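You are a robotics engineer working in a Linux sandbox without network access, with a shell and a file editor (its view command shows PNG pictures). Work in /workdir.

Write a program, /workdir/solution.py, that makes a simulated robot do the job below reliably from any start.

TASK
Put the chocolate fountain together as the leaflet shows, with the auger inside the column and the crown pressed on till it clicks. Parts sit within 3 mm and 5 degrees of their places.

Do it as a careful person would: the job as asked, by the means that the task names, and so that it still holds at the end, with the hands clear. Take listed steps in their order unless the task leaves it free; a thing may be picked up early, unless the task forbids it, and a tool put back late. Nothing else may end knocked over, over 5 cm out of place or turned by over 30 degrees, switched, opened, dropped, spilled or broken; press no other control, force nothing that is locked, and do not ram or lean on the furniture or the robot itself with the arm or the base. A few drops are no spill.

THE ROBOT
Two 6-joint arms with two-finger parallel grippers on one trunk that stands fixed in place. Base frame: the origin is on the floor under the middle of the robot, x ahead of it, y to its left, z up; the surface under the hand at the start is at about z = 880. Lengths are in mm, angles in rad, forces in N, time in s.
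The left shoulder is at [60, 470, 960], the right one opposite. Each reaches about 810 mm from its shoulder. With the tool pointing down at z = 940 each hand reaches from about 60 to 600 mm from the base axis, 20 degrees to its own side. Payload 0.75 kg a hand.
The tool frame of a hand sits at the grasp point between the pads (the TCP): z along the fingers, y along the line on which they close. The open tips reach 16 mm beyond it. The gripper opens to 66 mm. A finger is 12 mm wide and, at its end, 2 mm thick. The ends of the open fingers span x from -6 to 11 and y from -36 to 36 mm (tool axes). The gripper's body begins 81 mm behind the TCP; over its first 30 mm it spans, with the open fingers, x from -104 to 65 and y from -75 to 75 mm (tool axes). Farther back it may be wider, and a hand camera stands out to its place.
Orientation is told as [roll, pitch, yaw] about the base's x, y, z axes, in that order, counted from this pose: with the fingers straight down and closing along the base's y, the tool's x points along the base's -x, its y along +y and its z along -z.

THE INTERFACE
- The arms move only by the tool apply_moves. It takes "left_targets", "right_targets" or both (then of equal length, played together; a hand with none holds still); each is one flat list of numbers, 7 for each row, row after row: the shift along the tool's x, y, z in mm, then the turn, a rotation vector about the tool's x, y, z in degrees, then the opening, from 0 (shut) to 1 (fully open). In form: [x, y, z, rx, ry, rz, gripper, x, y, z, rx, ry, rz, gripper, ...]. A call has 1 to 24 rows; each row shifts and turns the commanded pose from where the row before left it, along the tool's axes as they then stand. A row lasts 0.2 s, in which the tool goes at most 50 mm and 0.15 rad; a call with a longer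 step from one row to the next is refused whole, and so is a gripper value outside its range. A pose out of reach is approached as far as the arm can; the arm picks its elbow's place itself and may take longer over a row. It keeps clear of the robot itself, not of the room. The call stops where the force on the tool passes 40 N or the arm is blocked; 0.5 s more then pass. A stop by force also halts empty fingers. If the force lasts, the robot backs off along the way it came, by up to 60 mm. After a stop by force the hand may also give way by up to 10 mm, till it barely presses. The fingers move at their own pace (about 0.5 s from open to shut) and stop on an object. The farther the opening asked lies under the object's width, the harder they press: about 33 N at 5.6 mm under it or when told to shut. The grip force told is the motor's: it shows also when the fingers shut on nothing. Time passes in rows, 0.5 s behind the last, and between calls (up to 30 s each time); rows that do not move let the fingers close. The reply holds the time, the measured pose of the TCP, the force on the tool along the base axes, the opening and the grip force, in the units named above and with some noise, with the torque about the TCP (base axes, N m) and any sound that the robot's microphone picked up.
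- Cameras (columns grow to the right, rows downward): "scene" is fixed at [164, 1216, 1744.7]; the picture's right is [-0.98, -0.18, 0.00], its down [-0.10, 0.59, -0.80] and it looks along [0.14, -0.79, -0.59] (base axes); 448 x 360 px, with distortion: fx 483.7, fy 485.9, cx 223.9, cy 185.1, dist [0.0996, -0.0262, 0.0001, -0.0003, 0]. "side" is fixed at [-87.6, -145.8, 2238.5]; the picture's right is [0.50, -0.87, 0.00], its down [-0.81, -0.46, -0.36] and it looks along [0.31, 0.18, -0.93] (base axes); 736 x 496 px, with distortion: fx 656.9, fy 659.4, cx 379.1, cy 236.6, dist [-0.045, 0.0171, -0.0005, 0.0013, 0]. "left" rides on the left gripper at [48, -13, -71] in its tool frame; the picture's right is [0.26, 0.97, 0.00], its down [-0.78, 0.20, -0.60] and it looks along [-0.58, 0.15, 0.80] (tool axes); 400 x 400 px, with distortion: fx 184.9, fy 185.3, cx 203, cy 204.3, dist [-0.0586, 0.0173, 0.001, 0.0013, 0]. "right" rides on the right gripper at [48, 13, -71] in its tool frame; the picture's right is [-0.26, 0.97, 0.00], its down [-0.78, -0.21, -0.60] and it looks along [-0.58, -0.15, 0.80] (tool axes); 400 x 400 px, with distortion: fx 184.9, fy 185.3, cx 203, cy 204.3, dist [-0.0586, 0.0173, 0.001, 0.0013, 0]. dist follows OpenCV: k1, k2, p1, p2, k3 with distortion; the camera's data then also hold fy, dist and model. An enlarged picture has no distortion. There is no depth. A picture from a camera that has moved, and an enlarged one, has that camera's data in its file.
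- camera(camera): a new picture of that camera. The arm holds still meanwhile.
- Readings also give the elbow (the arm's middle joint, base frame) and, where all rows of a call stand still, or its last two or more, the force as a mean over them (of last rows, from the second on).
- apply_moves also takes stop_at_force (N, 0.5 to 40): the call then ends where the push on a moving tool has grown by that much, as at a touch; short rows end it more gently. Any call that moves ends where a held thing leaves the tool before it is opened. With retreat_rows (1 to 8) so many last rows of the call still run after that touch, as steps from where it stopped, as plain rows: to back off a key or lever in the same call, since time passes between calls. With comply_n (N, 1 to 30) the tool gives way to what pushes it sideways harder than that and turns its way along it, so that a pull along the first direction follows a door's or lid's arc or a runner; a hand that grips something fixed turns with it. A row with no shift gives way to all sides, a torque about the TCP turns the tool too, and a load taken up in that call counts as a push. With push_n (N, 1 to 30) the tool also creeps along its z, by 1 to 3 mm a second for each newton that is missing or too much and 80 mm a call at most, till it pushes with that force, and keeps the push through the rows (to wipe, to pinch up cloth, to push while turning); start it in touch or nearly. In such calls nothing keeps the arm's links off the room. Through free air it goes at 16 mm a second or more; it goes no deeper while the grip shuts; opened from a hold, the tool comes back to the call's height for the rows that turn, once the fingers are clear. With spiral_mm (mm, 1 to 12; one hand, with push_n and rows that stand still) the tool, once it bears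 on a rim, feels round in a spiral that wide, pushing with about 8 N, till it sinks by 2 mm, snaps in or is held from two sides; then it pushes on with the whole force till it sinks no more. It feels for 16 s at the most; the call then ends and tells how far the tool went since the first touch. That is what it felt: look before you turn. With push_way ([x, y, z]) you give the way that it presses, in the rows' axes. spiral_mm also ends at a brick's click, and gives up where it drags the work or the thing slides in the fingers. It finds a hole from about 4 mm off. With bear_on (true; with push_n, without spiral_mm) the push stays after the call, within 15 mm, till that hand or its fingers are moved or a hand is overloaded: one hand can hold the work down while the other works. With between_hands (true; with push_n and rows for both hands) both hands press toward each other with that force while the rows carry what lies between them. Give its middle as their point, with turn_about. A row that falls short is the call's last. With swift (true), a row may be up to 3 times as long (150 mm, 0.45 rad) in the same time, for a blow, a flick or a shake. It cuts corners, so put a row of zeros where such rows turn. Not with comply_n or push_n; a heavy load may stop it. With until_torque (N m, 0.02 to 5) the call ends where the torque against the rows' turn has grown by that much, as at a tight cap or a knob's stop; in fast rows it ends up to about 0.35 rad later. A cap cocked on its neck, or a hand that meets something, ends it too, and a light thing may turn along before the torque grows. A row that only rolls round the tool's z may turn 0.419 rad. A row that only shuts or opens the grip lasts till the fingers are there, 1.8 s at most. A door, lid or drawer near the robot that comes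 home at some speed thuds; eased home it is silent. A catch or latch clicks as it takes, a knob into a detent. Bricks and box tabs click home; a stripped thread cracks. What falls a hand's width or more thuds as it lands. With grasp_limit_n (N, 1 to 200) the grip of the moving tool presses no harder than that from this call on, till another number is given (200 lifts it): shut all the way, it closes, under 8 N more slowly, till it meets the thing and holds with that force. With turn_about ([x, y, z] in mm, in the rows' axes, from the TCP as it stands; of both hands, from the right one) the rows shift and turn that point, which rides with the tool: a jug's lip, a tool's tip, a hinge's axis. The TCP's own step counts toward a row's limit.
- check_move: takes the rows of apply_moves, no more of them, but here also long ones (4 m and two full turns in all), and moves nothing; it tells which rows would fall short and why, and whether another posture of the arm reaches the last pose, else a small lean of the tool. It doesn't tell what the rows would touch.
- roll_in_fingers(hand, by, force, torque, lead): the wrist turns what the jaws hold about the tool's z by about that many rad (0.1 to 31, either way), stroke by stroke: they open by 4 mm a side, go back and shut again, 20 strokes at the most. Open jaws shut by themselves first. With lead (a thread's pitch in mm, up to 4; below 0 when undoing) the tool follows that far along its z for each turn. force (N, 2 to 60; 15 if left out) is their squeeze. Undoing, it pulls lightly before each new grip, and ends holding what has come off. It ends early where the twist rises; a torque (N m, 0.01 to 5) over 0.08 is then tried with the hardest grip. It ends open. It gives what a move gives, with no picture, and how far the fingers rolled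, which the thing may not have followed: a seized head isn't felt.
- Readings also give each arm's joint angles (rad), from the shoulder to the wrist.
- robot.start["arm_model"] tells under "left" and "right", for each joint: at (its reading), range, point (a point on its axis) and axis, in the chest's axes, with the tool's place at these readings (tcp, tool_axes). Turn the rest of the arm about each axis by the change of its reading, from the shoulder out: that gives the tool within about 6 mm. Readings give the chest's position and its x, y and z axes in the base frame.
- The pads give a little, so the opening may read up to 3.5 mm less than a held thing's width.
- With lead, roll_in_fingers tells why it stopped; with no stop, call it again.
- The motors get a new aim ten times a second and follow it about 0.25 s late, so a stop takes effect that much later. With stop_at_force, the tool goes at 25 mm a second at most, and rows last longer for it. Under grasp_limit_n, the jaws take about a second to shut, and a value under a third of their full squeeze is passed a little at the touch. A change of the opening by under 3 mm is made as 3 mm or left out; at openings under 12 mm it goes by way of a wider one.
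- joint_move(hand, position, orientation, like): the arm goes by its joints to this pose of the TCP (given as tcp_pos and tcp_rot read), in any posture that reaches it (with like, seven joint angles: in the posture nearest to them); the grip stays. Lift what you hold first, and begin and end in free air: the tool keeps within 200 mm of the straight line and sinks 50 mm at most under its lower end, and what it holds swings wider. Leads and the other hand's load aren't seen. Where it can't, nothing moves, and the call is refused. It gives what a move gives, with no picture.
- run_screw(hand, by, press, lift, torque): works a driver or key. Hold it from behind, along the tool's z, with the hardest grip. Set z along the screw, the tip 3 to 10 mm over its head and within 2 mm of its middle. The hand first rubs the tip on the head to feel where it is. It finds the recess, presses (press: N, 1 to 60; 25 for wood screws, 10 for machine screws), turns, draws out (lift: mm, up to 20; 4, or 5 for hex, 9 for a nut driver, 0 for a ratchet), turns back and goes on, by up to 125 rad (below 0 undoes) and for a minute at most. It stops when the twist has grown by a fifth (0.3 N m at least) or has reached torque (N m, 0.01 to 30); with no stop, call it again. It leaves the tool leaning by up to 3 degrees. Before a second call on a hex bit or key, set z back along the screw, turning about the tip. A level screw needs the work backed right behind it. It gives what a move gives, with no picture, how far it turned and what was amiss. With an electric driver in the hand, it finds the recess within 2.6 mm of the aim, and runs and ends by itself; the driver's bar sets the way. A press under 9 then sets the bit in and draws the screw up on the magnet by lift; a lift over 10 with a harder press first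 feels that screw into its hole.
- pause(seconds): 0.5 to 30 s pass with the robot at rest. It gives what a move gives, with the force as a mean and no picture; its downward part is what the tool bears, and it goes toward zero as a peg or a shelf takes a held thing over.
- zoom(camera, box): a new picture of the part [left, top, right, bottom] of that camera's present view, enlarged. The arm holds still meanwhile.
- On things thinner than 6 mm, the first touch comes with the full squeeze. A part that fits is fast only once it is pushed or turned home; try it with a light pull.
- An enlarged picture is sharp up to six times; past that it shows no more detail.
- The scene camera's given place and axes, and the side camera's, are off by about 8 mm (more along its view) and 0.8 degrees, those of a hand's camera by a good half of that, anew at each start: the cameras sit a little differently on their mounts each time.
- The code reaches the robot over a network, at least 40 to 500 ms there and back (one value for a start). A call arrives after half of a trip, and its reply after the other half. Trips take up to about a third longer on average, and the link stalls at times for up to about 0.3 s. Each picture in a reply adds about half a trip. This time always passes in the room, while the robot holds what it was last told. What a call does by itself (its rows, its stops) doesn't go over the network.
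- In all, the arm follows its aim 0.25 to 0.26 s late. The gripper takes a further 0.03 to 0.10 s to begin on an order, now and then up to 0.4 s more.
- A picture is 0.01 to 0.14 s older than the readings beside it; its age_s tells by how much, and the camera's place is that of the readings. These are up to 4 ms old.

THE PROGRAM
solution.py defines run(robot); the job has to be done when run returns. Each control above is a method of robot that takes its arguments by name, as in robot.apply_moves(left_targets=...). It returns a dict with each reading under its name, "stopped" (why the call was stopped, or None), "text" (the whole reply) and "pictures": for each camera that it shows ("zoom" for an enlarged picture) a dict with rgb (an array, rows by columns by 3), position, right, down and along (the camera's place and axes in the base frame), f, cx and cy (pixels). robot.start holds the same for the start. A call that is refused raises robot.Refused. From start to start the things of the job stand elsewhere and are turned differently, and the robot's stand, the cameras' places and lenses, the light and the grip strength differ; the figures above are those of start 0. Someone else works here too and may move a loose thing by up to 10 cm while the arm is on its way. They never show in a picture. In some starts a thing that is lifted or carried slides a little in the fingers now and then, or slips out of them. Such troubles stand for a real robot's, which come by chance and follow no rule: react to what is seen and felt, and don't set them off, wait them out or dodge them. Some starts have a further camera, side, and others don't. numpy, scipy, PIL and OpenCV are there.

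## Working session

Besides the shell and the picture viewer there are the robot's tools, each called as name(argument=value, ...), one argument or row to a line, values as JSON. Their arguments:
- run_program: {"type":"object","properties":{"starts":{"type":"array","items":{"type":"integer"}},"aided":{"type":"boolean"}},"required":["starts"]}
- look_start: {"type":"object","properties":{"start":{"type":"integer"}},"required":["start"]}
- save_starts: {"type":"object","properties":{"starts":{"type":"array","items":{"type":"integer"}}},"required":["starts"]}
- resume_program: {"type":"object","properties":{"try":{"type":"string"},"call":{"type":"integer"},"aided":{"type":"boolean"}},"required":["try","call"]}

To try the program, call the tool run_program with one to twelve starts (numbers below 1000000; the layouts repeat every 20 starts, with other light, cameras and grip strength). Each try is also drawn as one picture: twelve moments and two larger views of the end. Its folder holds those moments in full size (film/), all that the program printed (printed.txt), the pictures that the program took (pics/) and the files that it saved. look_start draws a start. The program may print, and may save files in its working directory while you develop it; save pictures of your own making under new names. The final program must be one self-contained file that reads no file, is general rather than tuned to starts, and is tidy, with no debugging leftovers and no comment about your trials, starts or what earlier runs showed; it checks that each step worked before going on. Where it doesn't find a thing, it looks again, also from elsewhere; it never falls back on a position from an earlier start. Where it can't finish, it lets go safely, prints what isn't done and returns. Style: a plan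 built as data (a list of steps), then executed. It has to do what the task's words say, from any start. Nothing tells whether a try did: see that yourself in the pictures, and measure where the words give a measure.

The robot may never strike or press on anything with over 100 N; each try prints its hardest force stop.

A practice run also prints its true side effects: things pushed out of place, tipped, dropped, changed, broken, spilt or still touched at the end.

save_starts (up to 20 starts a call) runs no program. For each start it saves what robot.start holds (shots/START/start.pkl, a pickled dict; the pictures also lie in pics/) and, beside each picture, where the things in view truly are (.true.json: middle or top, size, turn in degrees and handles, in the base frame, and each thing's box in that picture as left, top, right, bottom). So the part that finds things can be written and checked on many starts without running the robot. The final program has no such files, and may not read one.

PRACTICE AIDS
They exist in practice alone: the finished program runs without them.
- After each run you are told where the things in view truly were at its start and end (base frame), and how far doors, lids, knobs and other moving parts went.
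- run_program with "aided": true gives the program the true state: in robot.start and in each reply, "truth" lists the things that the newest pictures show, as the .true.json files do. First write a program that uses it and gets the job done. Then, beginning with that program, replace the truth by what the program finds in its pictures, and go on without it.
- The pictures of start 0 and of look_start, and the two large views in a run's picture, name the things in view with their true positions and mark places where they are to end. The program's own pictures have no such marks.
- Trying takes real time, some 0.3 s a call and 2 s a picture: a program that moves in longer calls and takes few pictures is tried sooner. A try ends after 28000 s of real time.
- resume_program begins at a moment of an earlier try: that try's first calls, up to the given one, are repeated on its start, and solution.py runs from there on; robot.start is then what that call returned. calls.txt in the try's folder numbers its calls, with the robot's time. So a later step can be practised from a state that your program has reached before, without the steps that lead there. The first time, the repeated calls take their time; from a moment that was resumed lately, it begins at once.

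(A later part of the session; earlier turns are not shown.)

```bash
cd /workdir/dev; cat src/d_*.py src/e_*.py src/f_*.py
```

```text
# -------------------------------------------------------------------------------------------------------------- arms

class Arm:
    """Kinematics and motion of one arm. Joints: waist, shoulder, elbow, forearm roll, wrist, hand roll."""
    UPPER, CRANK, FORE, HAND = 305.94, .1974, 300., 200.
    LOW, HIGH = np.array([-2.4, -1.6, .5, -2.2, .18, -2.8]), np.array([2.4, 1.15, 2.9, 2.2, 2.08, 2.8])
    # The joints' lag: friction without load, and the growth of friction and of sag with each N m.
    FRICTION, DRAG, GIVE = np.array([[4.5, 1, .5, 1.2, 1.5, 1.5], [0, 1.7, 1.9, 0, 0, 0], [0, 1.5, 2, 0, 8, 0]]) / 1000

    def __init__(self, robot, name):
        self.robot, self.name, self.eye = robot, name, name + ' camera'
        self.side = 1 if name == 'left' else -1
        self.shoulder = np.add(robot.start['chest position'], robot.start['arm_model'][name]['point'][1])
        self.bias, self.grip, self.mount, self.clicked = np.zeros((2, 6)), 1., None, False
        self.read(robot.start)
        self.aim = self.slack(self.q).mean(0)

    def read(self, reply):
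        self.reply, self.opening = reply, reply[self.name + '_grip_width']
        self.listen(reply)
        roll, pitch, yaw = reply[self.name + '_tcp_rot']
        self.q = self.angles(pose(spin(2, yaw) @ spin(1, pitch) @ spin(0, roll) @ spin(1, np.pi),
                                  reply[self.name + '_tcp_pos']))

    def listen(self, reply):
        self.clicked |= any(sound in str(reply.get('heard')) for sound in ('snap', 'click'))

    def chain(self, q):
        """The tool's pose, and each joint's axis and place."""
        waist = spin(2, q[..., 0])
        fore = waist @ spin(1, q[..., 1] + q[..., 2]) @ spin(2, q[..., 3])
        hand = fore @ spin(1, q[..., 4]) @ spin(2, q[..., 5])
        elbow = self.shoulder + self.UPPER * (waist @ spin(1, q[..., 1] + self.CRANK))[..., 2]
        wrist = elbow + self.FORE * fore[..., 2]
        axes = [waist[..., 2], waist[..., 1], waist[..., 1], fore[..., 2], fore[..., 1], hand[..., 2]]
        places = [self.shoulder + 0 * elbow] * 2 + [elbow] + [wrist] * 3
        return pose(hand, wrist + self.HAND * hand[..., 2]), np.stack(axes, -2), np.stack(places, -2)

    def angles(self, T):
        """The joint angles for tool poses, with the elbow up."""
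        wrist = T[..., :3, 3] - self.HAND * T[..., :3, 2] - self.shoulder
        waist, span = np.arctan2(wrist[..., 1], wrist[..., 0]), norm(wrist, axis=-1)
        bend = np.arccos(np.clip((span ** 2 - self.UPPER ** 2 - self.FORE ** 2) / (2 * self.UPPER * self.FORE), -1, 1))
        upper = np.arccos(wrist[..., 2] / span) - np.arctan2(np.sin(bend), self.UPPER / self.FORE + np.cos(bend))
        M = spin(1, -upper - bend) @ spin(2, -waist) @ T[..., :3, :3]
        return np.stack([waist, upper - self.CRANK, bend + self.CRANK, np.arctan2(M[..., 1, 2], M[..., 0, 2]),
                         np.arccos(np.clip(M[..., 2, 2], -1, 1)), np.arctan2(M[..., 2, 1], -M[..., 2, 0])], -1)

    def leeway(self, T):
        """How far the joints stay inside their useful ranges at these poses; below 0 they are outside."""
        q, wrist = self.angles(T), T[..., :2, 3] - self.HAND * T[..., :2, 2] - self.shoulder[:2]
        return np.minimum(np.minimum(q - self.LOW, self.HIGH - q).min(-1), norm(wrist, axis=-1) / 130 - 1)

    def bearing(self, point):
        return np.arctan2(point[1] - self.shoulder[1], point[0] - self.shoulder[0])

    def weights(self, q):
        """Rough torques of the arm's own weight on its joints, in N m."""
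        T, axes, places = self.chain(q)
        torques = np.zeros(6)
        for joints, newtons, point in ((2, 8, places[1:3].mean(0)), (3, 7, places[2:4].mean(0)),
                                       (6, 9, T[:3, 3] - 110 * T[:3, 2])):
            torques[:joints] += newtons / 1000 * (np.cross(UP, point - places) * axes).sum(1)[:joints]
        return torques

    def play(self, rows, **options):
        for first in range(0, len(rows), 24):
            targets = [float(value) for row in rows[first:first + 24] for value in (*row, self.grip)]
            try:
                self.read(self.robot.apply_moves(**{self.name + '_targets': targets}, **options))
            except self.robot.Refused as why:
                raise Trouble(f'the {self.name} arm refused a move: {why}')
            if self.reply['stopped']:
                self.aim = self.slack(self.q).mean(0)
                raise Trouble(f'the {self.name} arm stopped: {self.reply["stopped"]}')

    def slack(self, q):
        """The lowest and the highest aims at which friction holds the joints at these angles."""
        weights = self.weights(q)
        return q + self.bias - self.GIVE * weights + np.outer([-1, 1], self.FRICTION + self.DRAG * abs(weights))

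    def follow(self, path, extra=0, free=True):
        """Runs through these joint angles, each joint's aim at that end of its slack toward which it moves.
        In free air, what is left over at the end corrects that end, and after a long way the other one too."""
        start = at = self.q
        low, high = self.slack(at)
        side = np.clip((self.aim - low) / np.maximum(high - low, 1e-4), 0, 1)
        last, rows = self.chain(self.aim)[0], []
        for q in path:
            moves = abs(q - at) > (high - low) / 30
            at, side = np.where(moves, q, at), np.where(moves, q > at, side)
            self.aim = (self.slack(at) * [1 - side, side]).sum(0) + extra
            for T in between(last, self.chain(self.aim)[0], 35):
                d, last = gap(last, T), T
                rows.append([*d[3:], *d[:3] / DEG])
        self.play(rows + [np.zeros(6)])
        if free:
            way = min(norm(at - start), .25)
            own = np.array([.5, .5, .5, .1, .1, .1]) - way / 4
            self.bias += (at - self.q) * (.2 + 1.2 * way + own * np.array([1 - side, side]) + (own < .2) * .25)

    def open_to(self, grip):
        self.grip = grip
        self.play([np.zeros(6)] * 3)

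    def command(self, T):
        """Sets the commanded pose outright, as for pressing."""
        last, rows = self.chain(self.aim)[0], []
        for via in between(last, T, 8):
            d, last = gap(last, via), via
            rows.append([*d[3:], *d[:3] / DEG])
        self.aim = self.angles(T)
        self.play(rows + [np.zeros(6)])

    def relax(self):
        """Takes all push off the hand."""
        self.command(self.chain(self.slack(self.q).mean(0))[0])


# -------------------------------------------------------------------------------------------------------- estimation

class World:
    """A tree of frames with a Kalman filter over their errors. A frame hangs on an arm, another frame or nothing."""
    JOINT_ERRORS = np.array([1.5, .8, .7, 2.8, 2., 3.5, .08, .08, .2]) * DEG
    WOBBLE = spread(.12, .15, .6, .6)
    FLOOR = spread(.2, .5, .15, .15)

    def __init__(self, arms):
        self.x, self.P = np.zeros(0), np.zeros((0, 0))
        self.slot, self.parent, self.rest = {}, {}, {}
        self.put('counter', None, shift(z=880), spread(.02, .001, .01, 3))
        for arm in arms:
            self.put(arm, None, None, self.JOINT_ERRORS)
            self.put(arm.name, arm, np.eye(4), self.WOBBLE)

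    def put(self, name, parent, rest, doubt):
        """Sets a frame anew and forgets what was known of it."""
        if name not in self.slot:
            self.slot[name] = slice(len(self.x), len(self.x) + len(doubt))
            self.x, self.P = np.pad(self.x, (0, len(doubt))), np.pad(self.P, (0, len(doubt)))
        at = self.slot[name]
        self.x[at] = self.P[at] = self.P[:, at] = 0
        self.parent[name], self.rest[name] = parent, rest
        self.loosen(name, doubt)

    def loosen(self, name, doubt, pivot=0.):
        self.P[self.slot[name], self.slot[name]] += covariance(doubt, pivot)

    @contextmanager
    def supposing(self, name, T):
        """Has a frame at this pose for a while."""
        rest = self.rest[name]
        self.rest[name] = inv(self[self.parent[name]]) @ T
        yield
        self.rest[name] = rest

    def forget(self, name):
        self.parent.pop(name, None)

    def knows(self, name):
        return name in self.parent

    def moved(self, arm, angle):
        """The part of the hand's error that the joints don't explain fades into a new one as the arm moves."""
        at, kept = self.slot[arm.name], np.exp(-angle / .5)
        self.x[at] *= kept
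        self.P[at] *= kept
        self.P[:, at] *= kept
        self.loosen(arm.name, self.WOBBLE * np.sqrt(1 - kept ** 2))

    @staticmethod
    def bending(arm, q):
        """The matrix that turns an arm's errors (offsets, and give under weight) into joint angles."""
        return np.hstack([np.eye(6), np.diag(arm.weights(q))[:, [1, 2, 4]]])

    def frame(self, name):
        """A frame's pose, and how it moves (as a twist in the base frame) with the errors."""
        J = np.zeros((6, len(self.x)))
        if name is None:
            return np.eye(4), J
        at = self.slot[name]
        if isinstance(name, Arm):
            bending = self.bending(name, name.q)
            T, axes, places = name.chain(name.q + bending @ self.x[at])
            J[:, at] = np.hstack([axes, np.cross(places, axes)]).T @ bending
            return T, J
        T, J = self.frame(self.parent[name])
        T = T @ self.rest[name] @ nudge(self.x[at])
        J[:, at] += adjoint(T)
        return T, J

    def __getitem__(self, name):
        return self.frame(name)[0]

    def relative(self, origin, name):
        """The pose of one frame in another, and how it is nudged by the errors."""
        (A, a), (B, b) = self.frame(origin), self.frame(name)
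        return inv(A) @ B, adjoint(inv(B)) @ (b - a)

    def hand_over(self, name, parent, doubt, twist=0.):
        """Hangs a frame on another parent, where it is but for a twist about its axis."""
        T, L = self.relative(parent, name)
        F = np.eye(len(self.x))
        F[self.slot[name]] = adjoint(pose(spin(2, -twist))) @ L
        self.x[self.slot[name]], self.P = 0, F @ self.P @ F.T
        self.parent[name], self.rest[name] = parent, T @ pose(spin(2, twist))
        self.loosen(name, doubt)

    def motor_angles(self, arm, T):
        """The joint readings at which the hand truly has these poses."""
        q = arm.angles(T @ inv(nudge(self.x[self.slot[arm.name]])))
        return np.array([true - self.bending(arm, true) @ self.x[self.slot[arm]] for true in q])

    def fuse(self, eye, name, match):
        """Takes in a match, trusting it no further than the models allow, least of all along the line of sight."""
        if name in SHAPES:
            self.hand_over(name, self.parent[name], np.zeros(6), gap(self.relative(eye, name)[0], match.pose)[2])
        depth = np.r_[0, 0, 0, inv(match.pose)[:3, 3]] * .005
        soften = inv(np.eye(6) + match.weight @ (np.diag(self.FLOOR ** 2) + np.outer(depth, depth)))
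        weight, pull, before = soften @ match.weight, soften @ match.pull, self.x
        for _ in range(3):
            T, L = self.relative(eye, name)
            gain = self.P @ L.T @ inv(np.eye(6) + weight @ L @ self.P @ L.T)
            self.x = before + gain @ (pull - weight @ (gap(match.pose, T) + L @ (before - self.x)))
        P = self.P - gain @ weight @ L @ self.P
        self.P = (P + P.T) / 2


# -------------------------------------------------------------------------------------------------------- free space

FINGER_BALLS = np.array([(3.4, 4, 10, 6), (2.5, 7, -3, 10), (1, 12, -24, 16), (0, 22, -52, 28)])
HAND_BALLS = np.array([(0, -52, -97, 27), (0, -18, -97, 27), (0, 18, -97, 27), (0, 52, -97, 27), (54, 0, -80, 16),
                       (54, 13, -80, 16), (54, -13, -80, 16), (34, 0, -102, 22), (-87, 0, -115, 34),
                       (-48, 0, -118, 27), (0, 0, -135, 36), (0, 0, -170, 36), (0, 0, -205, 40)])
# Fixed things behind the fountain's place, as boxes from its foot: the leaning leaflet in three steps, and the shelf.
KEEP_OUT = np.array([((88, -480, 0), (300, -52, 90)), ((153, -480, 90), (300, -52, 180)),
                     ((218, -480, 180), (300, -52, 270)), ((262, -700, 0), (600, 160, 900))])
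TRAYS = np.array([((-190, -440, 0), (100, -90, 12)), ((-190, 110, 0), (100, 440, 22))])


def balls(arm, T, opening):
    """Balls (x, y, z, radius) that cover the arm at these tool poses; those of the fingers come first."""
    fingers = FINGER_BALLS + [0, opening / 2, 0, 0]
    local = np.vstack([fingers, fingers * [1, -1, 1, 1], HAND_BALLS])
    places = arm.chain(arm.angles(T))[2]
    links = [places[..., i, :] + share * (places[..., i + 1, :] - places[..., i, :])
             for i, shares in ((1, (.4, .6, .8, 1)), (2, (.17, .34, .5, .67, .84))) for share in shares]
    centres = np.concatenate([carry(T, local[:, :3]), np.stack(links, -2)], -2)
    radii = np.r_[local[:, 3], [45] * 4, [36] * 5]
    return np.concatenate([centres, np.broadcast_to(radii[:, None], centres.shape[:-1] + (1,))], -1)


def solids(centres, half_x=0, half_y=0, radius=0, half_z=0, rounding=0):
    """Upright boxes, cylinders and balls in one form: a box, widened by a level radius, then rounded all over."""
    sizes = np.broadcast_arrays(centres[..., 0], half_x, half_y, radius, half_z, rounding)[1:]
    return np.concatenate([centres, np.stack(sizes, -1)], -1)


def ball_solids(cover):
    return solids(cover[..., :3], rounding=cover[..., 3])


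def box_solids(boxes):
    half = (boxes[:, 1] - boxes[:, 0]) / 2
    return solids(boxes.mean(1), half[:, 0], half[:, 1], half_z=half[:, 2])


def part_solids(shape, T):
    radius, bottom, top = shape.bulk.T
    return solids(carry(T, np.outer((bottom + top) / 2, UP)), radius=radius, half_z=(top - bottom) / 2)


def distance(moving, standing):
    """The least distance of the moving solids, for each of their places, from the standing ones."""
    apart, both = abs(moving[..., None, :3] - standing[:, :3]), moving[..., None, 3:] + standing[:, 3:]
    level = norm(np.maximum(apart[..., :2] - both[..., :2], 0), axis=-1) - both[..., 2]
    rise = apart[..., 2] - both[..., 3]
    gaps = np.hypot(np.maximum(level, 0), np.maximum(rise, 0)) + np.minimum(np.maximum(level, rise), 0) - both[..., 4]
    return gaps.min((-1, -2), initial=1000)


def route(arm, start, goal, clearance):
    """Corners of a short way from start to goal that stays within reach and keeps clear of things."""
    for margin, slope, count in ((25, .2, 100), (25, .15, 300), (14, 0, 300)):
        corners = search_way(arm, start, goal, clearance, margin, slope, count)
        if corners is not None:
            return corners
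    return None


def search_way(arm, start, goal, clearance, margin, slope, count):
    """Links random stops. Next to a tight start or goal, the room that is needed grows by the slope to the margin."""
    ends = np.array([start, goal])
    room, leeway = clearance(ends), min(0, arm.leeway(ends).min() - .03)

    def passable(A, B):
        way = between(A, B, 12)
        away = norm(way[:, None, :3, 3] - ends[:, :3, 3], axis=2)
        needed = np.minimum((room + np.maximum(slope * away, .5 * (away - 100))).min(1) - 2, margin)
        return (arm.leeway(way) > leeway).all() and (clearance(way) > needed).all()

    stops = [start, goal]
    for share in np.clip(DICE.uniform(-.25, 1.25, count), 0, 1):
        T = start @ nudge(share * gap(start, goal))
        inward = (arm.shoulder - T[:3, 3]) * [1, 1, 0] * DICE.random() ** 2 * .6
        place = T[:3, 3] + inward + UP * DICE.uniform(-30, 240) + DICE.normal(0, 8 + 50 * np.sin(np.pi * share), 3)
        swing = DICE.random() ** 2 * (arm.bearing(place) - np.arctan2(T[1, 2], T[0, 2]))
        stops.append(pose(spin(2, swing) @ T[:3, :3], place))
    stops = np.array(stops)
    stops = stops[(arm.leeway(stops) > 0) & (clearance(stops) > margin - 2) | (np.arange(len(stops)) < 2)]
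    lengths = norm(stops[:, None, :3, 3] - stops[:, :3, 3], axis=2) + 40
    queue, done = [(0, 0, [0])], set()
    while queue:
        _, length, way = heapq.heappop(queue)
        if way[-1] in done or len(way) > 1 and not passable(stops[way[-2]], stops[way[-1]]):
            continue
        if way[-1] == 1:
            return stops[way[1:]]
        done.add(way[-1])
        for stop in set(range(len(stops))) - done:
            further = length + lengths[way[-1], stop]
            heapq.heappush(queue, (further + lengths[stop, 1], further, way + [stop]))
    return None
```

```bash
cd /workdir/dev; cat src/g_*.py
```

```text
# ------------------------------------------------------------------------------------------------ looking and moving

class Cell:
    """The robot in its workplace: moves clear of what it knows, and looks for what it doesn't."""

    def __init__(self, robot):
        self.robot = robot
        self.arms = self.left, self.right = Arm(robot, 'left'), Arm(robot, 'right')
        self.world = World(self.arms)
        self.site = None

    def other(self, arm):
        return self.right if arm is self.left else self.left

    def known(self):
        return [name for name in SHAPES if self.world.knows(name)]

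    def load(self, arm):
        return next((name for name in self.known() if self.world.parent[name] == arm.name), None)

    def clearance(self, arm, T, near=(), load=None, opening=None, alone=False):
        """Room round the arm at these tool poses. Fingers and load don't count against the things named as near."""
        world, other = self.world, self.other(arm)
        held = self.load(arm)
        name, grasp = load or (held, world.relative(arm.name, held)[0] if held else None)
        body = ball_solids(balls(arm, T, arm.opening if opening is None else opening))
        things = {part: part_solids(SHAPES[part], world[part]) for part in self.known() if part != name}
        top = world['counter'][2, 3] + (0 if len(self.known()) == len(SHAPES) else 180)
        things['counter'] = box_solids(np.array([((200, -1500, 0), (1500, 1500, top))]))
        if self.site is not None:
            things['counter'] = np.vstack([things['counter'], box_solids(TRAYS + self.site)])
            things['leaflet'] = box_solids(KEEP_OUT + self.site)
        if not alone:
            things['arm'] = ball_solids(balls(other, world[other.name], other.opening) + [0, 0, 0, 25])
        far, close = (np.vstack([np.zeros((0, 8))] + [things[key] for key in things if (key in near) == side])
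                      for side in (False, True))
        least = np.minimum(distance(body, far), distance(body[..., 8:, :], close) + 4)
        return np.minimum(least, distance(part_solids(SHAPES[name], T @ grasp), far)) if name else least

    def run_through(self, arm, corners, pace, **options):
        path, last, before = [], self.world[arm.name], arm.q
        for T in corners:
            path.append(between(last, T, pace, ease=True))
            last = T
        try:
            arm.follow(self.world.motor_angles(arm, np.concatenate(path)), **options)
        finally:
            self.world.moved(arm, norm(arm.q - before))

    def straight(self, arm, T, pace=12):
        self.run_through(arm, [T], pace)

    def reaches(self, arm, T):
        """Travels to a pose clear of all things, if there is a way."""
        corners = route(arm, self.world[arm.name], T, lambda poses: self.clearance(arm, poses))
        if corners is not None:
            self.run_through(arm, corners, 24 if self.load(arm) else 34)
        return corners is not None

    def travel(self, arm, T):
        if not self.reaches(arm, T):
            raise Trouble(f'the {arm.name} arm has no clear way')

    def home_in(self, arm, T, within=.5):
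        """Corrects the hand's pose till it is within so many mm, 0.3 degrees counting as one."""
        for _ in range(3):
            d = gap(self.world[arm.name], T)
            if max(norm(d[3:]), norm(d[:3]) / (.6 * DEG)) < within:
                break
            self.straight(arm, T)

    def park(self, arm):
        T = pose(heading(-.1 * arm.side, 55 * DEG), (330, 440 * arm.side, 1230))
        if norm(gap(self.world[arm.name], T)[3:]) > 30:
            self.travel(arm, T)

    def face(self, arm, target, reach, dip, swing=0, roll=0, lift=2, avoid=np.zeros((0, 8))):
        """Brings the hand's camera to where it sees the target, as near as may be to this distance and attitude."""
        ways = np.array(list(itertools.product((0, -30, 40, 80, 130), (0, -10, 10, -20, 20, 32),
                                               (0, -15, 15, -30, 30, -45, 45))), float)
        R = heading(arm.bearing(target) + (swing + ways[:, 2]) * DEG, (dip + ways[:, 1]) * DEG) @ spin(2, roll * DEG)
        T = pose(R, target) @ pose(p=np.outer(reach + 71 + ways[:, 0], [np.tan(lift * DEG), 0, -1]) - [48, 0, -71])
        room = np.minimum(self.clearance(arm, T), distance(ball_solids(balls(arm, T, 66)), avoid) - 25)
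        other = self.other(arm)
        sight = target + (carry(T, np.array([[48., 0, -71]])) - target) * np.linspace(.35, .9, 8)[:, None]
        blinds = [ball_solids(balls(other, self.world[other.name], other.opening))]
        blinds += [part_solids(SHAPES[name], self.world[name]) for name in self.known()
                   if norm(self.world[name][:2, 3] - target[:2]) > 25]
        blind = np.maximum(40 - distance(solids(sight), np.vstack(blinds)), 0)
        cost = abs(ways) @ [.2, .8, .6] + blind + 1000 * ((room < 20) | (arm.leeway(T) < .02))
        for best in np.argsort(cost)[:4]:
            if cost[best] < 1000 and self.reaches(arm, T[best]):
                return True
        return False

    def shoot(self, arm, box):
        """An enlarged picture from the hand, with all that may stand before the parts in it."""
        world, other = self.world, self.other(arm)
        reply = self.robot.zoom(camera=arm.name, box=[int(edge) for edge in box])
        arm.listen(reply)
        picture = reply['pictures']['zoom']
        told = pose(np.column_stack([picture[axis] for axis in ('right', 'down', 'along')]), picture['position'])
        if arm.mount is None:
            arm.mount = inv(arm.chain(arm.q)[0]) @ told
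            world.put(arm.eye, arm.name, arm.mount, spread(.5, .5, 4.5, 8))
        arm.q = arm.angles(told @ inv(arm.mount))
        view, back = View(picture), inv(world[arm.eye])
        view.arm, view.fingers = arm, [carry(back @ world[arm.name], block) for block in Fingers(arm.opening).blocks]
        cover = balls(other, world[other.name], other.opening)
        view.balls = np.column_stack([carry(back, cover[:, :3]), cover[:, 3] + 1])
        return view

    def frame_on(self, arm, points, margin):
        """The square of the hand camera's picture that holds these points, or None."""
        lens = self.robot.start['pictures'][arm.name]
        size, seen = lens['rgb'].shape[0], carry(inv(self.world[arm.eye]), points)
        flat = np.clip(seen[:, :2] / np.maximum(seen[:, 2:], 5), -1.3, 1.3)
        r2 = (flat ** 2).sum(1, keepdims=True)
        pixels = lens['f'] * flat * (1 + lens['dist'][0] * r2 + lens['dist'][1] * r2 ** 2) + [lens['cx'], lens['cy']]
        low, high = np.clip(pixels.min(0), 0, size), np.clip(pixels.max(0), 0, size)
        if (high - low).min() < 4:
            return None
        side = int(np.clip((high - low).max() + 2 * margin * lens['f'] / np.median(norm(seen, axis=1)), 66, size))
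        corner = np.int32(np.clip((low + high - side) / 2, 0, size - side))
        return [*corner, *corner + side]

    def screen(self, view, name):
        """Readies a view for one part: the fingers and all other parts may hide it."""
        view.cover(view.fingers)
        view.bodies = []
        for part in self.known():
            T = self.world.relative(view.arm.eye, part)[0]
            if part != name and (view.shows(view.project(carry(T, SHAPES[part].hull))).any() or norm(T[:3, 3]) < 150):
                view.bodies.append((SHAPES[part], inv(T)))

    def see(self, view, name, shape=None, least=.42, count=40):
        """Matches a known part in the view and learns from it; tells how well it fitted."""
        if shape is None:
            shape = SHAPES[name]
            self.screen(view, name)
        T, L = self.world.relative(view.arm.eye, name)
        for _ in range(3):
            match = view.match(shape, T, L @ self.world.P @ L.T + np.diag(2 * self.world.FLOOR) ** 2)
            if match and match.support >= least and match.count >= count:
                self.world.fuse(view.arm.eye, name, match)
                return match.support
        return 0

    def picture_of(self, arm, points, margin):
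        box = self.frame_on(arm, points, margin)
        return box and self.shoot(arm, box)

    def look(self, arm, names, margin=10, **demands):
        """Takes one picture of these parts; gives the names of those that were seen."""
        view = self.picture_of(arm, np.vstack([carry(self.world[name], SHAPES[name].hull) for name in names]), margin)
        return [name for name in names if view and self.see(view, name, **demands)]

    def pick_out(self, arm, name, parent, poses):
        """Matches a part from each of these rough poses, and keeps the best match if it is a good one."""
        world, shape = self.world, SHAPES[name]
        view = self.picture_of(arm, carry(np.array(poses), shape.hull).reshape(-1, 3), 14)
        if not view:
            return False
        self.screen(view, name)
        S = covariance(spread(5, 90 if isinstance(shape, Screw) else 1, 3, 5), shape.height / 2)
        matches = [view.match(shape, inv(world[arm.eye]) @ T, S) for T in poses]
        best = max((m for m in matches if m and m.count >= 50), key=lambda m: m.support, default=None)
        if not best or best.support < .45:
            return False
        world.put(name, parent, world.relative(parent, arm.eye)[0] @ best.pose, spread(2, 10, 4, 4))
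        return self.see(view, name) > 0

    def calibrate_hand(self, arm):
        """Finds from the fingers' outline how the camera sits on its mount."""
        fits = 0
        for grip in (.6, .8, 1):
            arm.open_to(grip)
            arm.read(self.robot.pause(seconds=.5))
            fits += self.see(self.shoot(arm, (90, 110, 310, 330)), arm.name, Fingers(arm.opening), .82) > 0
        return fits > 1

    def guesses(self, view, name):
        """Poses at which a part may stand upright in the view, the likeliest first."""
        world, shape = self.world, SHAPES[name]
        eye, floor = world[view.arm.eye], world['counter'][2, 3] + 3
        self.screen(view, name)
        found = []
        for pixel in itertools.product(*(np.linspace(35, size - 35, 5) for size in view.size)):
            ray = eye[:3, :3] @ np.r_[(pixel - view.centre) / view.f, 1]
            foot = eye[:3, 3] + ray * (floor + shape.height / 2 - eye[2, 3]) / min(ray[2], -.01) - shape.middle
            if norm(foot - eye[:3, 3]) < 750 and view.shows(np.array(pixel)):
                for twist in range(0, 360, 90) if isinstance(shape, Screw) else [0]:
                    T = inv(eye) @ pose(spin(2, twist * DEG), foot)
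                    found.append(view.sweep(shape, T, np.diag(spread(0, 0, 50, 0) ** 2), 46))
        chosen = []
        for score, T in sorted(found, key=lambda result: -result[0]):
            T = eye @ T
            taken = [(world[part], SHAPES[part].bulk[0, 0]) for part in self.known()] + [(G, 0) for G in chosen]
            if score > .38 and all(norm(T[:2, 3] - G[:2, 3]) > radius + .7 * shape.radius for G, radius in taken):
                chosen.append(T)
        return chosen[:3]

    def stand(self, name, T):
        """Takes a part to stand on the counter at about this pose."""
        world = self.world
        doubt = spread(.15, 60 if isinstance(SHAPES[name], Screw) else 2, 4, 2.5)
        if name == 'base':
            T, doubt = shift(z=world['counter'][2, 3] - T[2, 3]) @ T, spread(.05, .1, 15, .05)
        world.put(name, 'counter', inv(world['counter']) @ T, doubt)

    def confirm(self, arm, name, T):
        """Takes a close look at a guess, and keeps the part if it stands there."""
        self.stand(name, T)
        if not self.look(arm, [name], 14, least=.48, count=70):
            self.world.forget(name)
        return self.world.knows(name)

    def scan(self, arm, names):
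        """Searches the free part of the hand camera's picture for the parts that are not known."""
        for box in ((90, 0, 310, 220), (0, 0, 220, 220), (180, 0, 400, 220)):
            missing = [name for name in names if not self.world.knows(name)]
            view = self.shoot(arm, box) if missing else None
            for name in missing:
                any(self.confirm(arm, name, T) for T in self.guesses(view, name))

    def search(self, names, spots):
        """Scans these spots on the counter, then again from other sides, till the parts are known."""
        for (dip, swing, reach), spot in itertools.product(((62, 0, 290), (48, 25, 260), (78, -25, 270)), spots):
            if all(map(self.world.knows, names)):
                return
            arm = min(self.arms, key=lambda arm: norm(arm.shoulder[:2] - spot[:2]))
            if swing < 0 and norm(self.other(arm).shoulder[:2] - spot[:2]) < 700:
                arm = self.other(arm)
            self.park(self.other(arm))
            if self.face(arm, spot, reach, dip, swing * arm.side):
                self.scan(arm, names)
        missing = [name for name in names if not self.world.knows(name)]
        if missing:
            raise Trouble('not found: ' + ', '.join(missing))

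    def find_parts(self, names, first=()):
        offsets = ((-50, 240), (-50, -250), (130, 100), (-110, 0), (100, 280), (40, -120), (-50, 400), (-50, -400))
        self.search(names, [*first, *(self.site + (x, y, 30) for x, y in offsets)])

    def survey(self):
        """Calibrates both arms on the base, then finds the other parts."""
        world = self.world
        for arm in self.arms:
            self.park(arm)
            if not self.calibrate_hand(arm):
                self.face(arm, np.array([400., 250 * arm.side, 900]), 300, 70)
                if not self.calibrate_hand(arm):
                    raise Trouble(f'the {arm.name} camera does not show the fingers')
        self.search(['base'], [np.array([x, y, 920.]) for x, y in ((440, 50), (440, -150), (440, 250), (560, 50))])
        self.site = world['base'][:3, 3]
        for arm in sorted(self.arms, key=lambda arm: norm(world[arm.name][:3, 3] - self.site)):
            self.park(self.other(arm))
            for reach, dip, swing, roll in ((240, 60, 0, 0), (260, 38, 0, 20), (190, 75, 30, 0), (240, 45, -25, -20)):
                if self.face(arm, world['base'][:3, 3] + 55 * UP, reach, dip, swing * arm.side, roll * arm.side):
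                    self.look(arm, ['base'], margin=22)
        self.site = world['base'][:3, 3]
        self.find_parts(list(SHAPES))
```

```bash
cd /workdir/dev; cat src/h_*.py
```

```text
# ---------------------------------------------------------------------------------------------------------- handling

Grip = namedtuple('Grip', 'height width dip')
Hold = namedtuple('Hold', 'cost part arm grip dip pick_yaw place_yaw')

PINCH = np.array([3.4, 0, 8])
STAND_OFF, HOVER = 70, 15
GRIPS = {
    'basin': [Grip(13, 49, 62)],
    'auger': [Grip(57, 25.5, 38), Grip(88, 25.5, 38), Grip(120, 25.5, 38)],
    'column': [Grip(75, 47.4, 25), Grip(112, 41, 25), Grip(35, 56, 25)],
    'large tier': [Grip(30.5, 55, 36)],
    'medium tier': [Grip(28.5, 48.6, 36)],
    'small tier': [Grip(26.5, 42.2, 38)],
    'crown': [Grip(23, 56, 42)],
}


def gripping(foot, grip, yaw, dip):
    """The tool's pose when it holds an upright part whose foot is here."""
    return pose(heading(yaw, dip), foot + grip.height * UP) @ shift(*-PINCH)


class Handler(Cell):
    """Picks parts up, carries them and sets them down."""

    def __init__(self, robot):
        super().__init__(robot)
        self.stack, self.vacated = ['base'], []
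        self.hold, self.handled, self.troubles = None, None, 0

    def stack_top(self):
        return max(self.world[name][2, 3] + SHAPES[name].height for name in self.stack)

    def over_stack(self, point):
        return norm((point - self.site)[:2]) < 45

    def spots(self, name):
        """Level places with room for a part: where parts stood that are about as wide, or wider."""
        return [spot for spot, radius in self.vacated if SHAPES[name].radius <= max(radius, 42)]

    def attitudes(self, arm, name, grip, dips, foot):
        """For each dip, the cost and the yaw of the best way to handle a part with its foot here, and over there."""
        near, rise = (self.stack, self.stack_top() + HOVER - foot[2]) if self.over_stack(foot) else (['counter'], 50)
        swings = np.arange(-84, 85, 7)
        yaws = arm.bearing(foot) + swings * DEG
        T = gripping(foot, grip, yaws, dips[:, None])
        lifted, backed = np.array([shift(z=rise * share) @ T for share in (0, .5, 1)]), T @ shift(z=-STAND_OFF)
        leeway = np.minimum(arm.leeway(lifted).min(0), arm.leeway(backed))
        able = leeway > -.08
        T, lifted, backed = T[able], lifted[:, able], backed[able]
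        own = distance(ball_solids(balls(arm, T, 0))[..., 8:, :], part_solids(SHAPES[name], shift(*foot))) + 4
        room = np.full(able.shape, -10.)
        room[able] = np.min([*self.clearance(arm, lifted, near, (name, inv(T) @ shift(*foot)), 66, True), own,
                             self.clearance(arm, backed, near, (name, inv(backed) @ shift(*foot)), 66, True)], 0)
        cost = .1 * abs(swings) + 50 * np.exp(-room / 6) + 40 * np.exp(-leeway / .08)
        cost = np.where(room > -5, cost + DICE.uniform(0, 2 * self.troubles, cost.shape), np.inf)
        return cost.min(1), yaws[cost.argmin(1)]

    def best_hold(self, name, end):
        """The best way for one arm to take a part from where it stands to this place of its foot."""
        holds = []
        for arm, (rank, grip) in itertools.product(self.arms, enumerate(GRIPS[name])):
            dips = (grip.dip + np.arange(-20, 29, 4)) * DEG
            pick_costs, pick_yaws = self.attitudes(arm, name, grip, dips, self.world[name][:3, 3])
            place_costs, place_yaws = self.attitudes(arm, name, grip, dips, end)
            costs = pick_costs + place_costs + .5 * abs(dips / DEG - grip.dip) + 12 * rank
            best = costs.argmin()
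            holds.append(Hold(costs[best], name, arm, grip, dips[best], pick_yaws[best], place_yaws[best]))
        return min(holds, key=lambda hold: hold.cost)

    def choose(self, name, end):
        """The hold for the next move. If the part is hard to bring to its end in one go, it or a neighbour goes to a
        vacated spot first; that spot is given too."""
        world, direct = self.world, self.best_hold(name, end)
        options = [(direct.cost, direct, None)]
        loose = [part for part in self.known() if part not in self.stack]
        for part in sorted(loose, key=lambda part: norm((world[part] - world[name])[:2, 3]))[:4]:
            for spot in self.spots(part) if min(option[0] for option in options) > 45 else ():
                first = self.best_hold(part, spot)
                if first.cost < direct.cost:
                    with world.supposing(part, shift(*spot)):
                        options.append((first.cost + self.best_hold(name, end).cost + 15, first, spot))
        cost, hold, spot = min(options, key=lambda option: option[0])
        if cost == np.inf:
            raise Trouble(f'no arm can bring the {name} to its seat')
        return hold, spot

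    def go(self, arm, T, then=()):
        """Travels to a pose, with the other arm out of the way of it and of the poses that follow."""
        other = self.other(arm)
        needed = ball_solids(balls(arm, np.array([T, *then]), 66))
        if distance(needed, ball_solids(balls(other, self.world[other.name], 66))).min() < 55:
            self.park(other)
        if not self.reaches(arm, T):
            self.park(other)
            self.travel(arm, T)

    def take(self, hold):
        arm, name, world = hold.arm, hold.part, self.world

        def goal(back):
            return gripping(world[name][:3, 3], hold.grip, hold.pick_yaw, hold.dip) @ shift(z=-back)
        arm.grip = min(1, (hold.grip.width + 26) / 66)
        self.go(arm, goal(STAND_OFF), [goal(0)])
        self.hold, self.handled = hold, name
        world.loosen(name, spread(.1, 30, 5, .5))
        for back, within in ((34, 1.5), (0, 1.5), (0, 1)):
            if not self.look(arm, [name]):
                raise Trouble(f'the {name} is not where it was')
            self.home_in(arm, goal(back), within)
        foot = world[name][:3, 3]
        if not self.over_stack(foot) and all(norm(foot - spot) > 15 for spot in self.spots(name)):
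            self.vacated.append((foot, SHAPES[name].radius))
        arm.open_to(0)
        world.hand_over(name, arm.name, spread(1, 3, 1, .5))
        if not -5 < arm.opening - hold.grip.width < 2.5:
            raise Trouble(f'the {name} is not between the fingers')
        self.lift(50)
        self.feel()

    def lift(self, rise):
        """Raises the held part by so much, or clear of the stack if it is on it."""
        arm, foot = self.hold.arm, self.world[self.hold.part][:3, 3]
        if self.over_stack(foot):
            rise = max(self.stack_top() + HOVER - foot[2], 0)
        self.straight(arm, shift(z=rise) @ self.world[arm.name])

    def feel(self):
        """Finds how the held part sits in the fingers: about as before, or else slid down by some way."""
        arm, name, world = self.hold.arm, self.hold.part, self.world
        pinch = carry(world.relative(name, arm.name)[0], PINCH[None])[0, 2]
        world.loosen(name, spread(.7, 2, .4, 2), pinch)
        if not self.look(arm, [name], least=.5):
            drops = np.arange(0, SHAPES[name].height - pinch + 12, 10)
            if not self.pick_out(arm, name, arm.name, [world[name] @ shift(z=-drop) for drop in drops]):
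                raise Trouble(f'the {name} does not show in the hand')

    def carrying(self, foot):
        """The tool's pose that brings the held part to this pose of its foot, at the hold's yaw."""
        T = foot @ inv(self.world.relative(self.hold.arm.name, self.hold.part)[0])
        swing = self.hold.place_yaw - np.arctan2(-T[0, 1], T[1, 1])
        return foot @ pose(spin(2, swing)) @ inv(foot) @ T

    def set_down(self, spot, height):
        """Brings the held part to this height over a spot, lowers it till the counter stops it, and lets go."""
        arm, name, world = self.hold.arm, self.hold.part, self.world
        if norm(world[name][:2, 3] - spot[:2]) > 40:
            self.go(arm, self.carrying(shift(*spot + 50 * UP)))
            with suppress(Trouble):
                self.feel()
        self.home_in(arm, self.carrying(shift(*spot + height * UP)), 1.5)
        while height > -12 and world[name][2, 3] - spot[2] - height < 6:
            height -= 3
            self.run_through(arm, [self.carrying(shift(*spot + height * UP))], 4, free=False)
        self.let_go('counter')
        self.stand(name, pose(righted(world[name], UP)[:3, :3], spot))
        if not self.look(arm, [name]):
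            raise Trouble(f'the {name} does not stand where it was set down')

    def let_go(self, parent):
        """Opens the fingers and draws the hand back."""
        hold, arm, world = self.hold, self.hold.arm, self.world
        arm.relax()
        arm.open_to(max(arm.grip, min(1, (hold.grip.width + 22) / 66)))
        if self.load(arm):
            world.hand_over(hold.part, parent, spread(1, 5, 1, 1))
        self.hold = None
        for up, back in ((8, STAND_OFF), (30, 40), (50, 0)):
            T = shift(z=up) @ world[arm.name] @ shift(z=-back)
            if arm.leeway(T) > -.1:
                return self.straight(arm, T)

    def put_back(self):
        """Stands the held part on the best of the vacated spots."""
        hold, world = self.hold, self.world
        self.lift(12)
        with suppress(Trouble):
            self.feel()
        foot, options = world[hold.part][:3, 3], []
        for spot in self.spots(hold.part):
            (cost,), (yaw,) = self.attitudes(hold.arm, hold.part, hold.grip, np.array([hold.dip]), spot)
            options.append((cost + norm((spot - foot)[:2]), yaw, spot))
        _, yaw, spot = min(options, key=lambda option: option[0])
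        self.hold = hold._replace(place_yaw=yaw)
        self.set_down(spot, np.clip(foot[2] - spot[2], 10, 50))


# ----------------------------------------------------------------------------------------------------------- the job

# A part's foot ends at a height over its host's foot. The fit is close over the last mm of the way, given as entry.
Seat = namedtuple('Seat', 'part host height entry clicks', defaults=[False])


class Fitter(Handler):
    """Sets parts on their seats."""

    def foot_of(self, seat):
        return carry(self.world[seat.host], seat.height * UP[None])[0]

    def above(self, seat, rise):
        """The tool's pose that holds the part this high over its seat."""
        return self.carrying(self.world[seat.host] @ shift(z=seat.height + rise))

    def offset(self, seat):
        """How far a part is from its seat: sideways, upward, and its lean in degrees."""
        T = self.world.relative(seat.host, seat.part)[0]
        return norm(T[:2, 3]), T[2, 3] - seat.height, lean(T) / DEG

    def seated(self, seat):
        side, rise, tilt = self.offset(seat)
        return side < 2.5 and abs(rise) < 2.7 and tilt < 4

    def clicked(self, seat):
        return seat.clicks and any(arm.clicked for arm in self.arms)

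    def watch(self, arm, seat, avoid=np.zeros((0, 8))):
        """Brings a hand's camera to where it sees the part meet its host."""
        target = self.foot_of(seat) + 10 * UP
        return self.face(arm, target, 120 + .8 * SHAPES[seat.part].radius, 36, lift=15, avoid=avoid)

    def inspect(self, seat):
        """Looks with both hands at the held part and at what it is to fit on."""
        arm, below = self.hold.arm, list(dict.fromkeys([self.stack[-1], seat.host]))
        self.feel()
        for part in self.stack[1:]:
            self.world.loosen(part, spread(.05, .5, .2, .02))
        self.look(self.other(arm), below + [seat.part])
        self.look(arm, below)

    def line_up(self, seat):
        """Centres the held part just over the close fit."""
        for _ in range(4):
            self.straight(self.hold.arm, self.above(seat, seat.entry + 5), 6)
            self.inspect(seat)
            side, _, tilt = self.offset(seat)
            if side < .7 and tilt < .8:
                return

    def lower(self, seat):
        """Lowers the held part in short steps, till it is down or stays behind."""
        rise = seat.entry + 5
        while rise > -5 and self.offset(seat)[1] > 1.2:
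            step, before = 3 if rise > seat.entry - 5 else np.clip(rise - 1, 2, 10), self.offset(seat)[1]
            rise -= step
            self.run_through(self.hold.arm, [self.above(seat, rise)], 4, free=rise > seat.entry)
            now = self.offset(seat)[1]
            if now - rise > 7 or now - rise > 2.5 and before - now < .4 * step:
                break
        self.inspect(seat)

    def insert(self, seat):
        arm = self.hold.arm
        hover = self.stack_top() + HOVER - self.foot_of(seat)[2]
        way = np.array([self.above(seat, hover), self.above(seat, 0), self.above(seat, 0) @ shift(z=-STAND_OFF)])
        if arm.leeway(way).min() < -.2 or self.clearance(arm, way[:2], self.stack, alone=True).min() < -7:
            raise Trouble(f'the {seat.part} sits badly in the fingers')
        self.go(arm, way[0], way)
        self.watch(self.other(arm), seat, ball_solids(balls(arm, way, 66)).reshape(-1, 8))
        for rise in np.linspace(hover, seat.entry + 5, int((hover - seat.entry) / 40) + 2)[:-1]:
            self.home_in(arm, self.above(seat, rise), 2)
            self.inspect(seat)
        for _ in range(6):
            self.line_up(seat)
            self.lower(seat)
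            if self.offset(seat)[1] < 2.7 or self.clicked(seat):
                return
        raise Trouble(f'the {seat.part} hangs up')

    def press(self, seat):
        """Presses the held part straight down, harder and harder till it clicks. The hand is kept from giving way."""
        arm = self.hold.arm
        start = arm.chain(arm.q)[0]
        for _ in range(36):
            if self.clicked(seat) or arm.reply[arm.name + '_contact_force'][2] > 34:
                return
            now = arm.chain(arm.q)[0]
            arm.command(shift(*(start - now)[:2, 3], -3) @ arm.chain(arm.aim)[0] @ pose(turn(gap(now, start)[:3])))

    def advance(self, seat):
        """Brings the part onto its seat, or makes a move that opens the way for that."""
        hold, spot = self.choose(seat.part, self.foot_of(seat))
        self.take(hold)
        if spot is not None:
            return self.set_down(spot, 10)
        for arm in self.arms:
            arm.clicked = False
        self.insert(seat)
        if seat.clicks:
            self.press(seat)
        self.let_go(seat.host)
        if not [arm for arm in self.arms if self.look(arm, [seat.part])]:
            raise Trouble(f'the {seat.part} does not show on its seat')

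    def take_stock(self, seat):
        """Frees the working hand, and finds the part that was last handled: on the stack, or else on the counter."""
        world, name, hold = self.world, self.handled, self.hold
        if hold:
            hold.arm.read(self.robot.pause(seconds=1))
            if self.load(hold.arm) and hold.arm.opening > 8 and not (self.seated(seat) or self.clicked(seat)):
                return self.put_back()
            self.let_go('counter')
        last = [np.r_[world[name][:2, 3], self.site[2] + 30]] if world.knows(name) else []
        if last and self.over_stack(last[0]):
            poses = [world[seat.host] @ shift(z=seat.height + rise) for rise in range(0, seat.entry + 10, 9)]
            for arm in self.arms:
                if self.watch(arm, seat) and self.pick_out(arm, name, seat.host, poses):
                    return
        world.forget(name)
        self.find_parts([name], last)

    def fit(self, seat):
        """Works on one part till it is seen on its seat. After a trouble it takes stock and goes on from there."""
        name, world, upset = seat.part, self.world, False
        self.handled, self.troubles = name, 0
        for _ in range(16):
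            try:
                if upset or self.clicked(seat):
                    self.take_stock(seat)
                else:
                    self.advance(seat)
                upset = False
            except Trouble as why:
                print(f'Taking stock: {why}.')
                self.troubles, upset = self.troubles + 1, True
            if not upset and self.seated(seat) and self.clicked(seat) == seat.clicks:
                twist = gap(world[seat.host], world[name])[2]
                world.put(name, seat.host, pose(spin(2, twist), seat.height * UP),
                          spread(1 if name == 'auger' else .15, 10, .4, .3))
                return self.stack.append(name)
        raise Trouble(f'the {name} does not get onto its seat')

    def withdraw(self):
        """Puts down what a hand may still hold, and takes both hands clear of the fountain."""
        if self.hold and self.load(self.hold.arm):
            with suppress(Trouble):
                self.put_back()
        if self.hold:
            self.let_go('counter')
        for arm in self.arms:
            self.park(arm)


Step = namedtuple('Step', 'text action arguments', defaults=[()])
PLAN = [
    Step('find the base and the parts', Fitter.survey),
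    Step('set the basin on the base', Fitter.fit, [Seat('basin', 'base', 72, 22)]),
    Step('set the auger on the drive pin', Fitter.fit, [Seat('auger', 'base', 94, 18)]),
    Step('set the column over the auger', Fitter.fit, [Seat('column', 'basin', 3, 18)]),
    Step('slide the large tier on', Fitter.fit, [Seat('large tier', 'column', 33.5, 40)]),
    Step('slide the medium tier on', Fitter.fit, [Seat('medium tier', 'column', 76.4, 38)]),
    Step('slide the small tier on', Fitter.fit, [Seat('small tier', 'column', 116.3, 41)]),
    Step('press the crown on till it clicks', Fitter.fit, [Seat('crown', 'column', 160, 12, clicks=True)]),
    Step('take the hands clear', Fitter.withdraw),
]


def run(robot):
    fitter = Fitter(robot)
    for number, step in enumerate(PLAN):
        try:
            step.action(fitter, *step.arguments)
        except Trouble as why:
            print(f'Stopped: {why}. Not done: ' + '; '.join(left.text for left in PLAN[number:]) + '.')
            with suppress(Trouble):
                fitter.withdraw()
            return
    print('The fountain is put together.')
```

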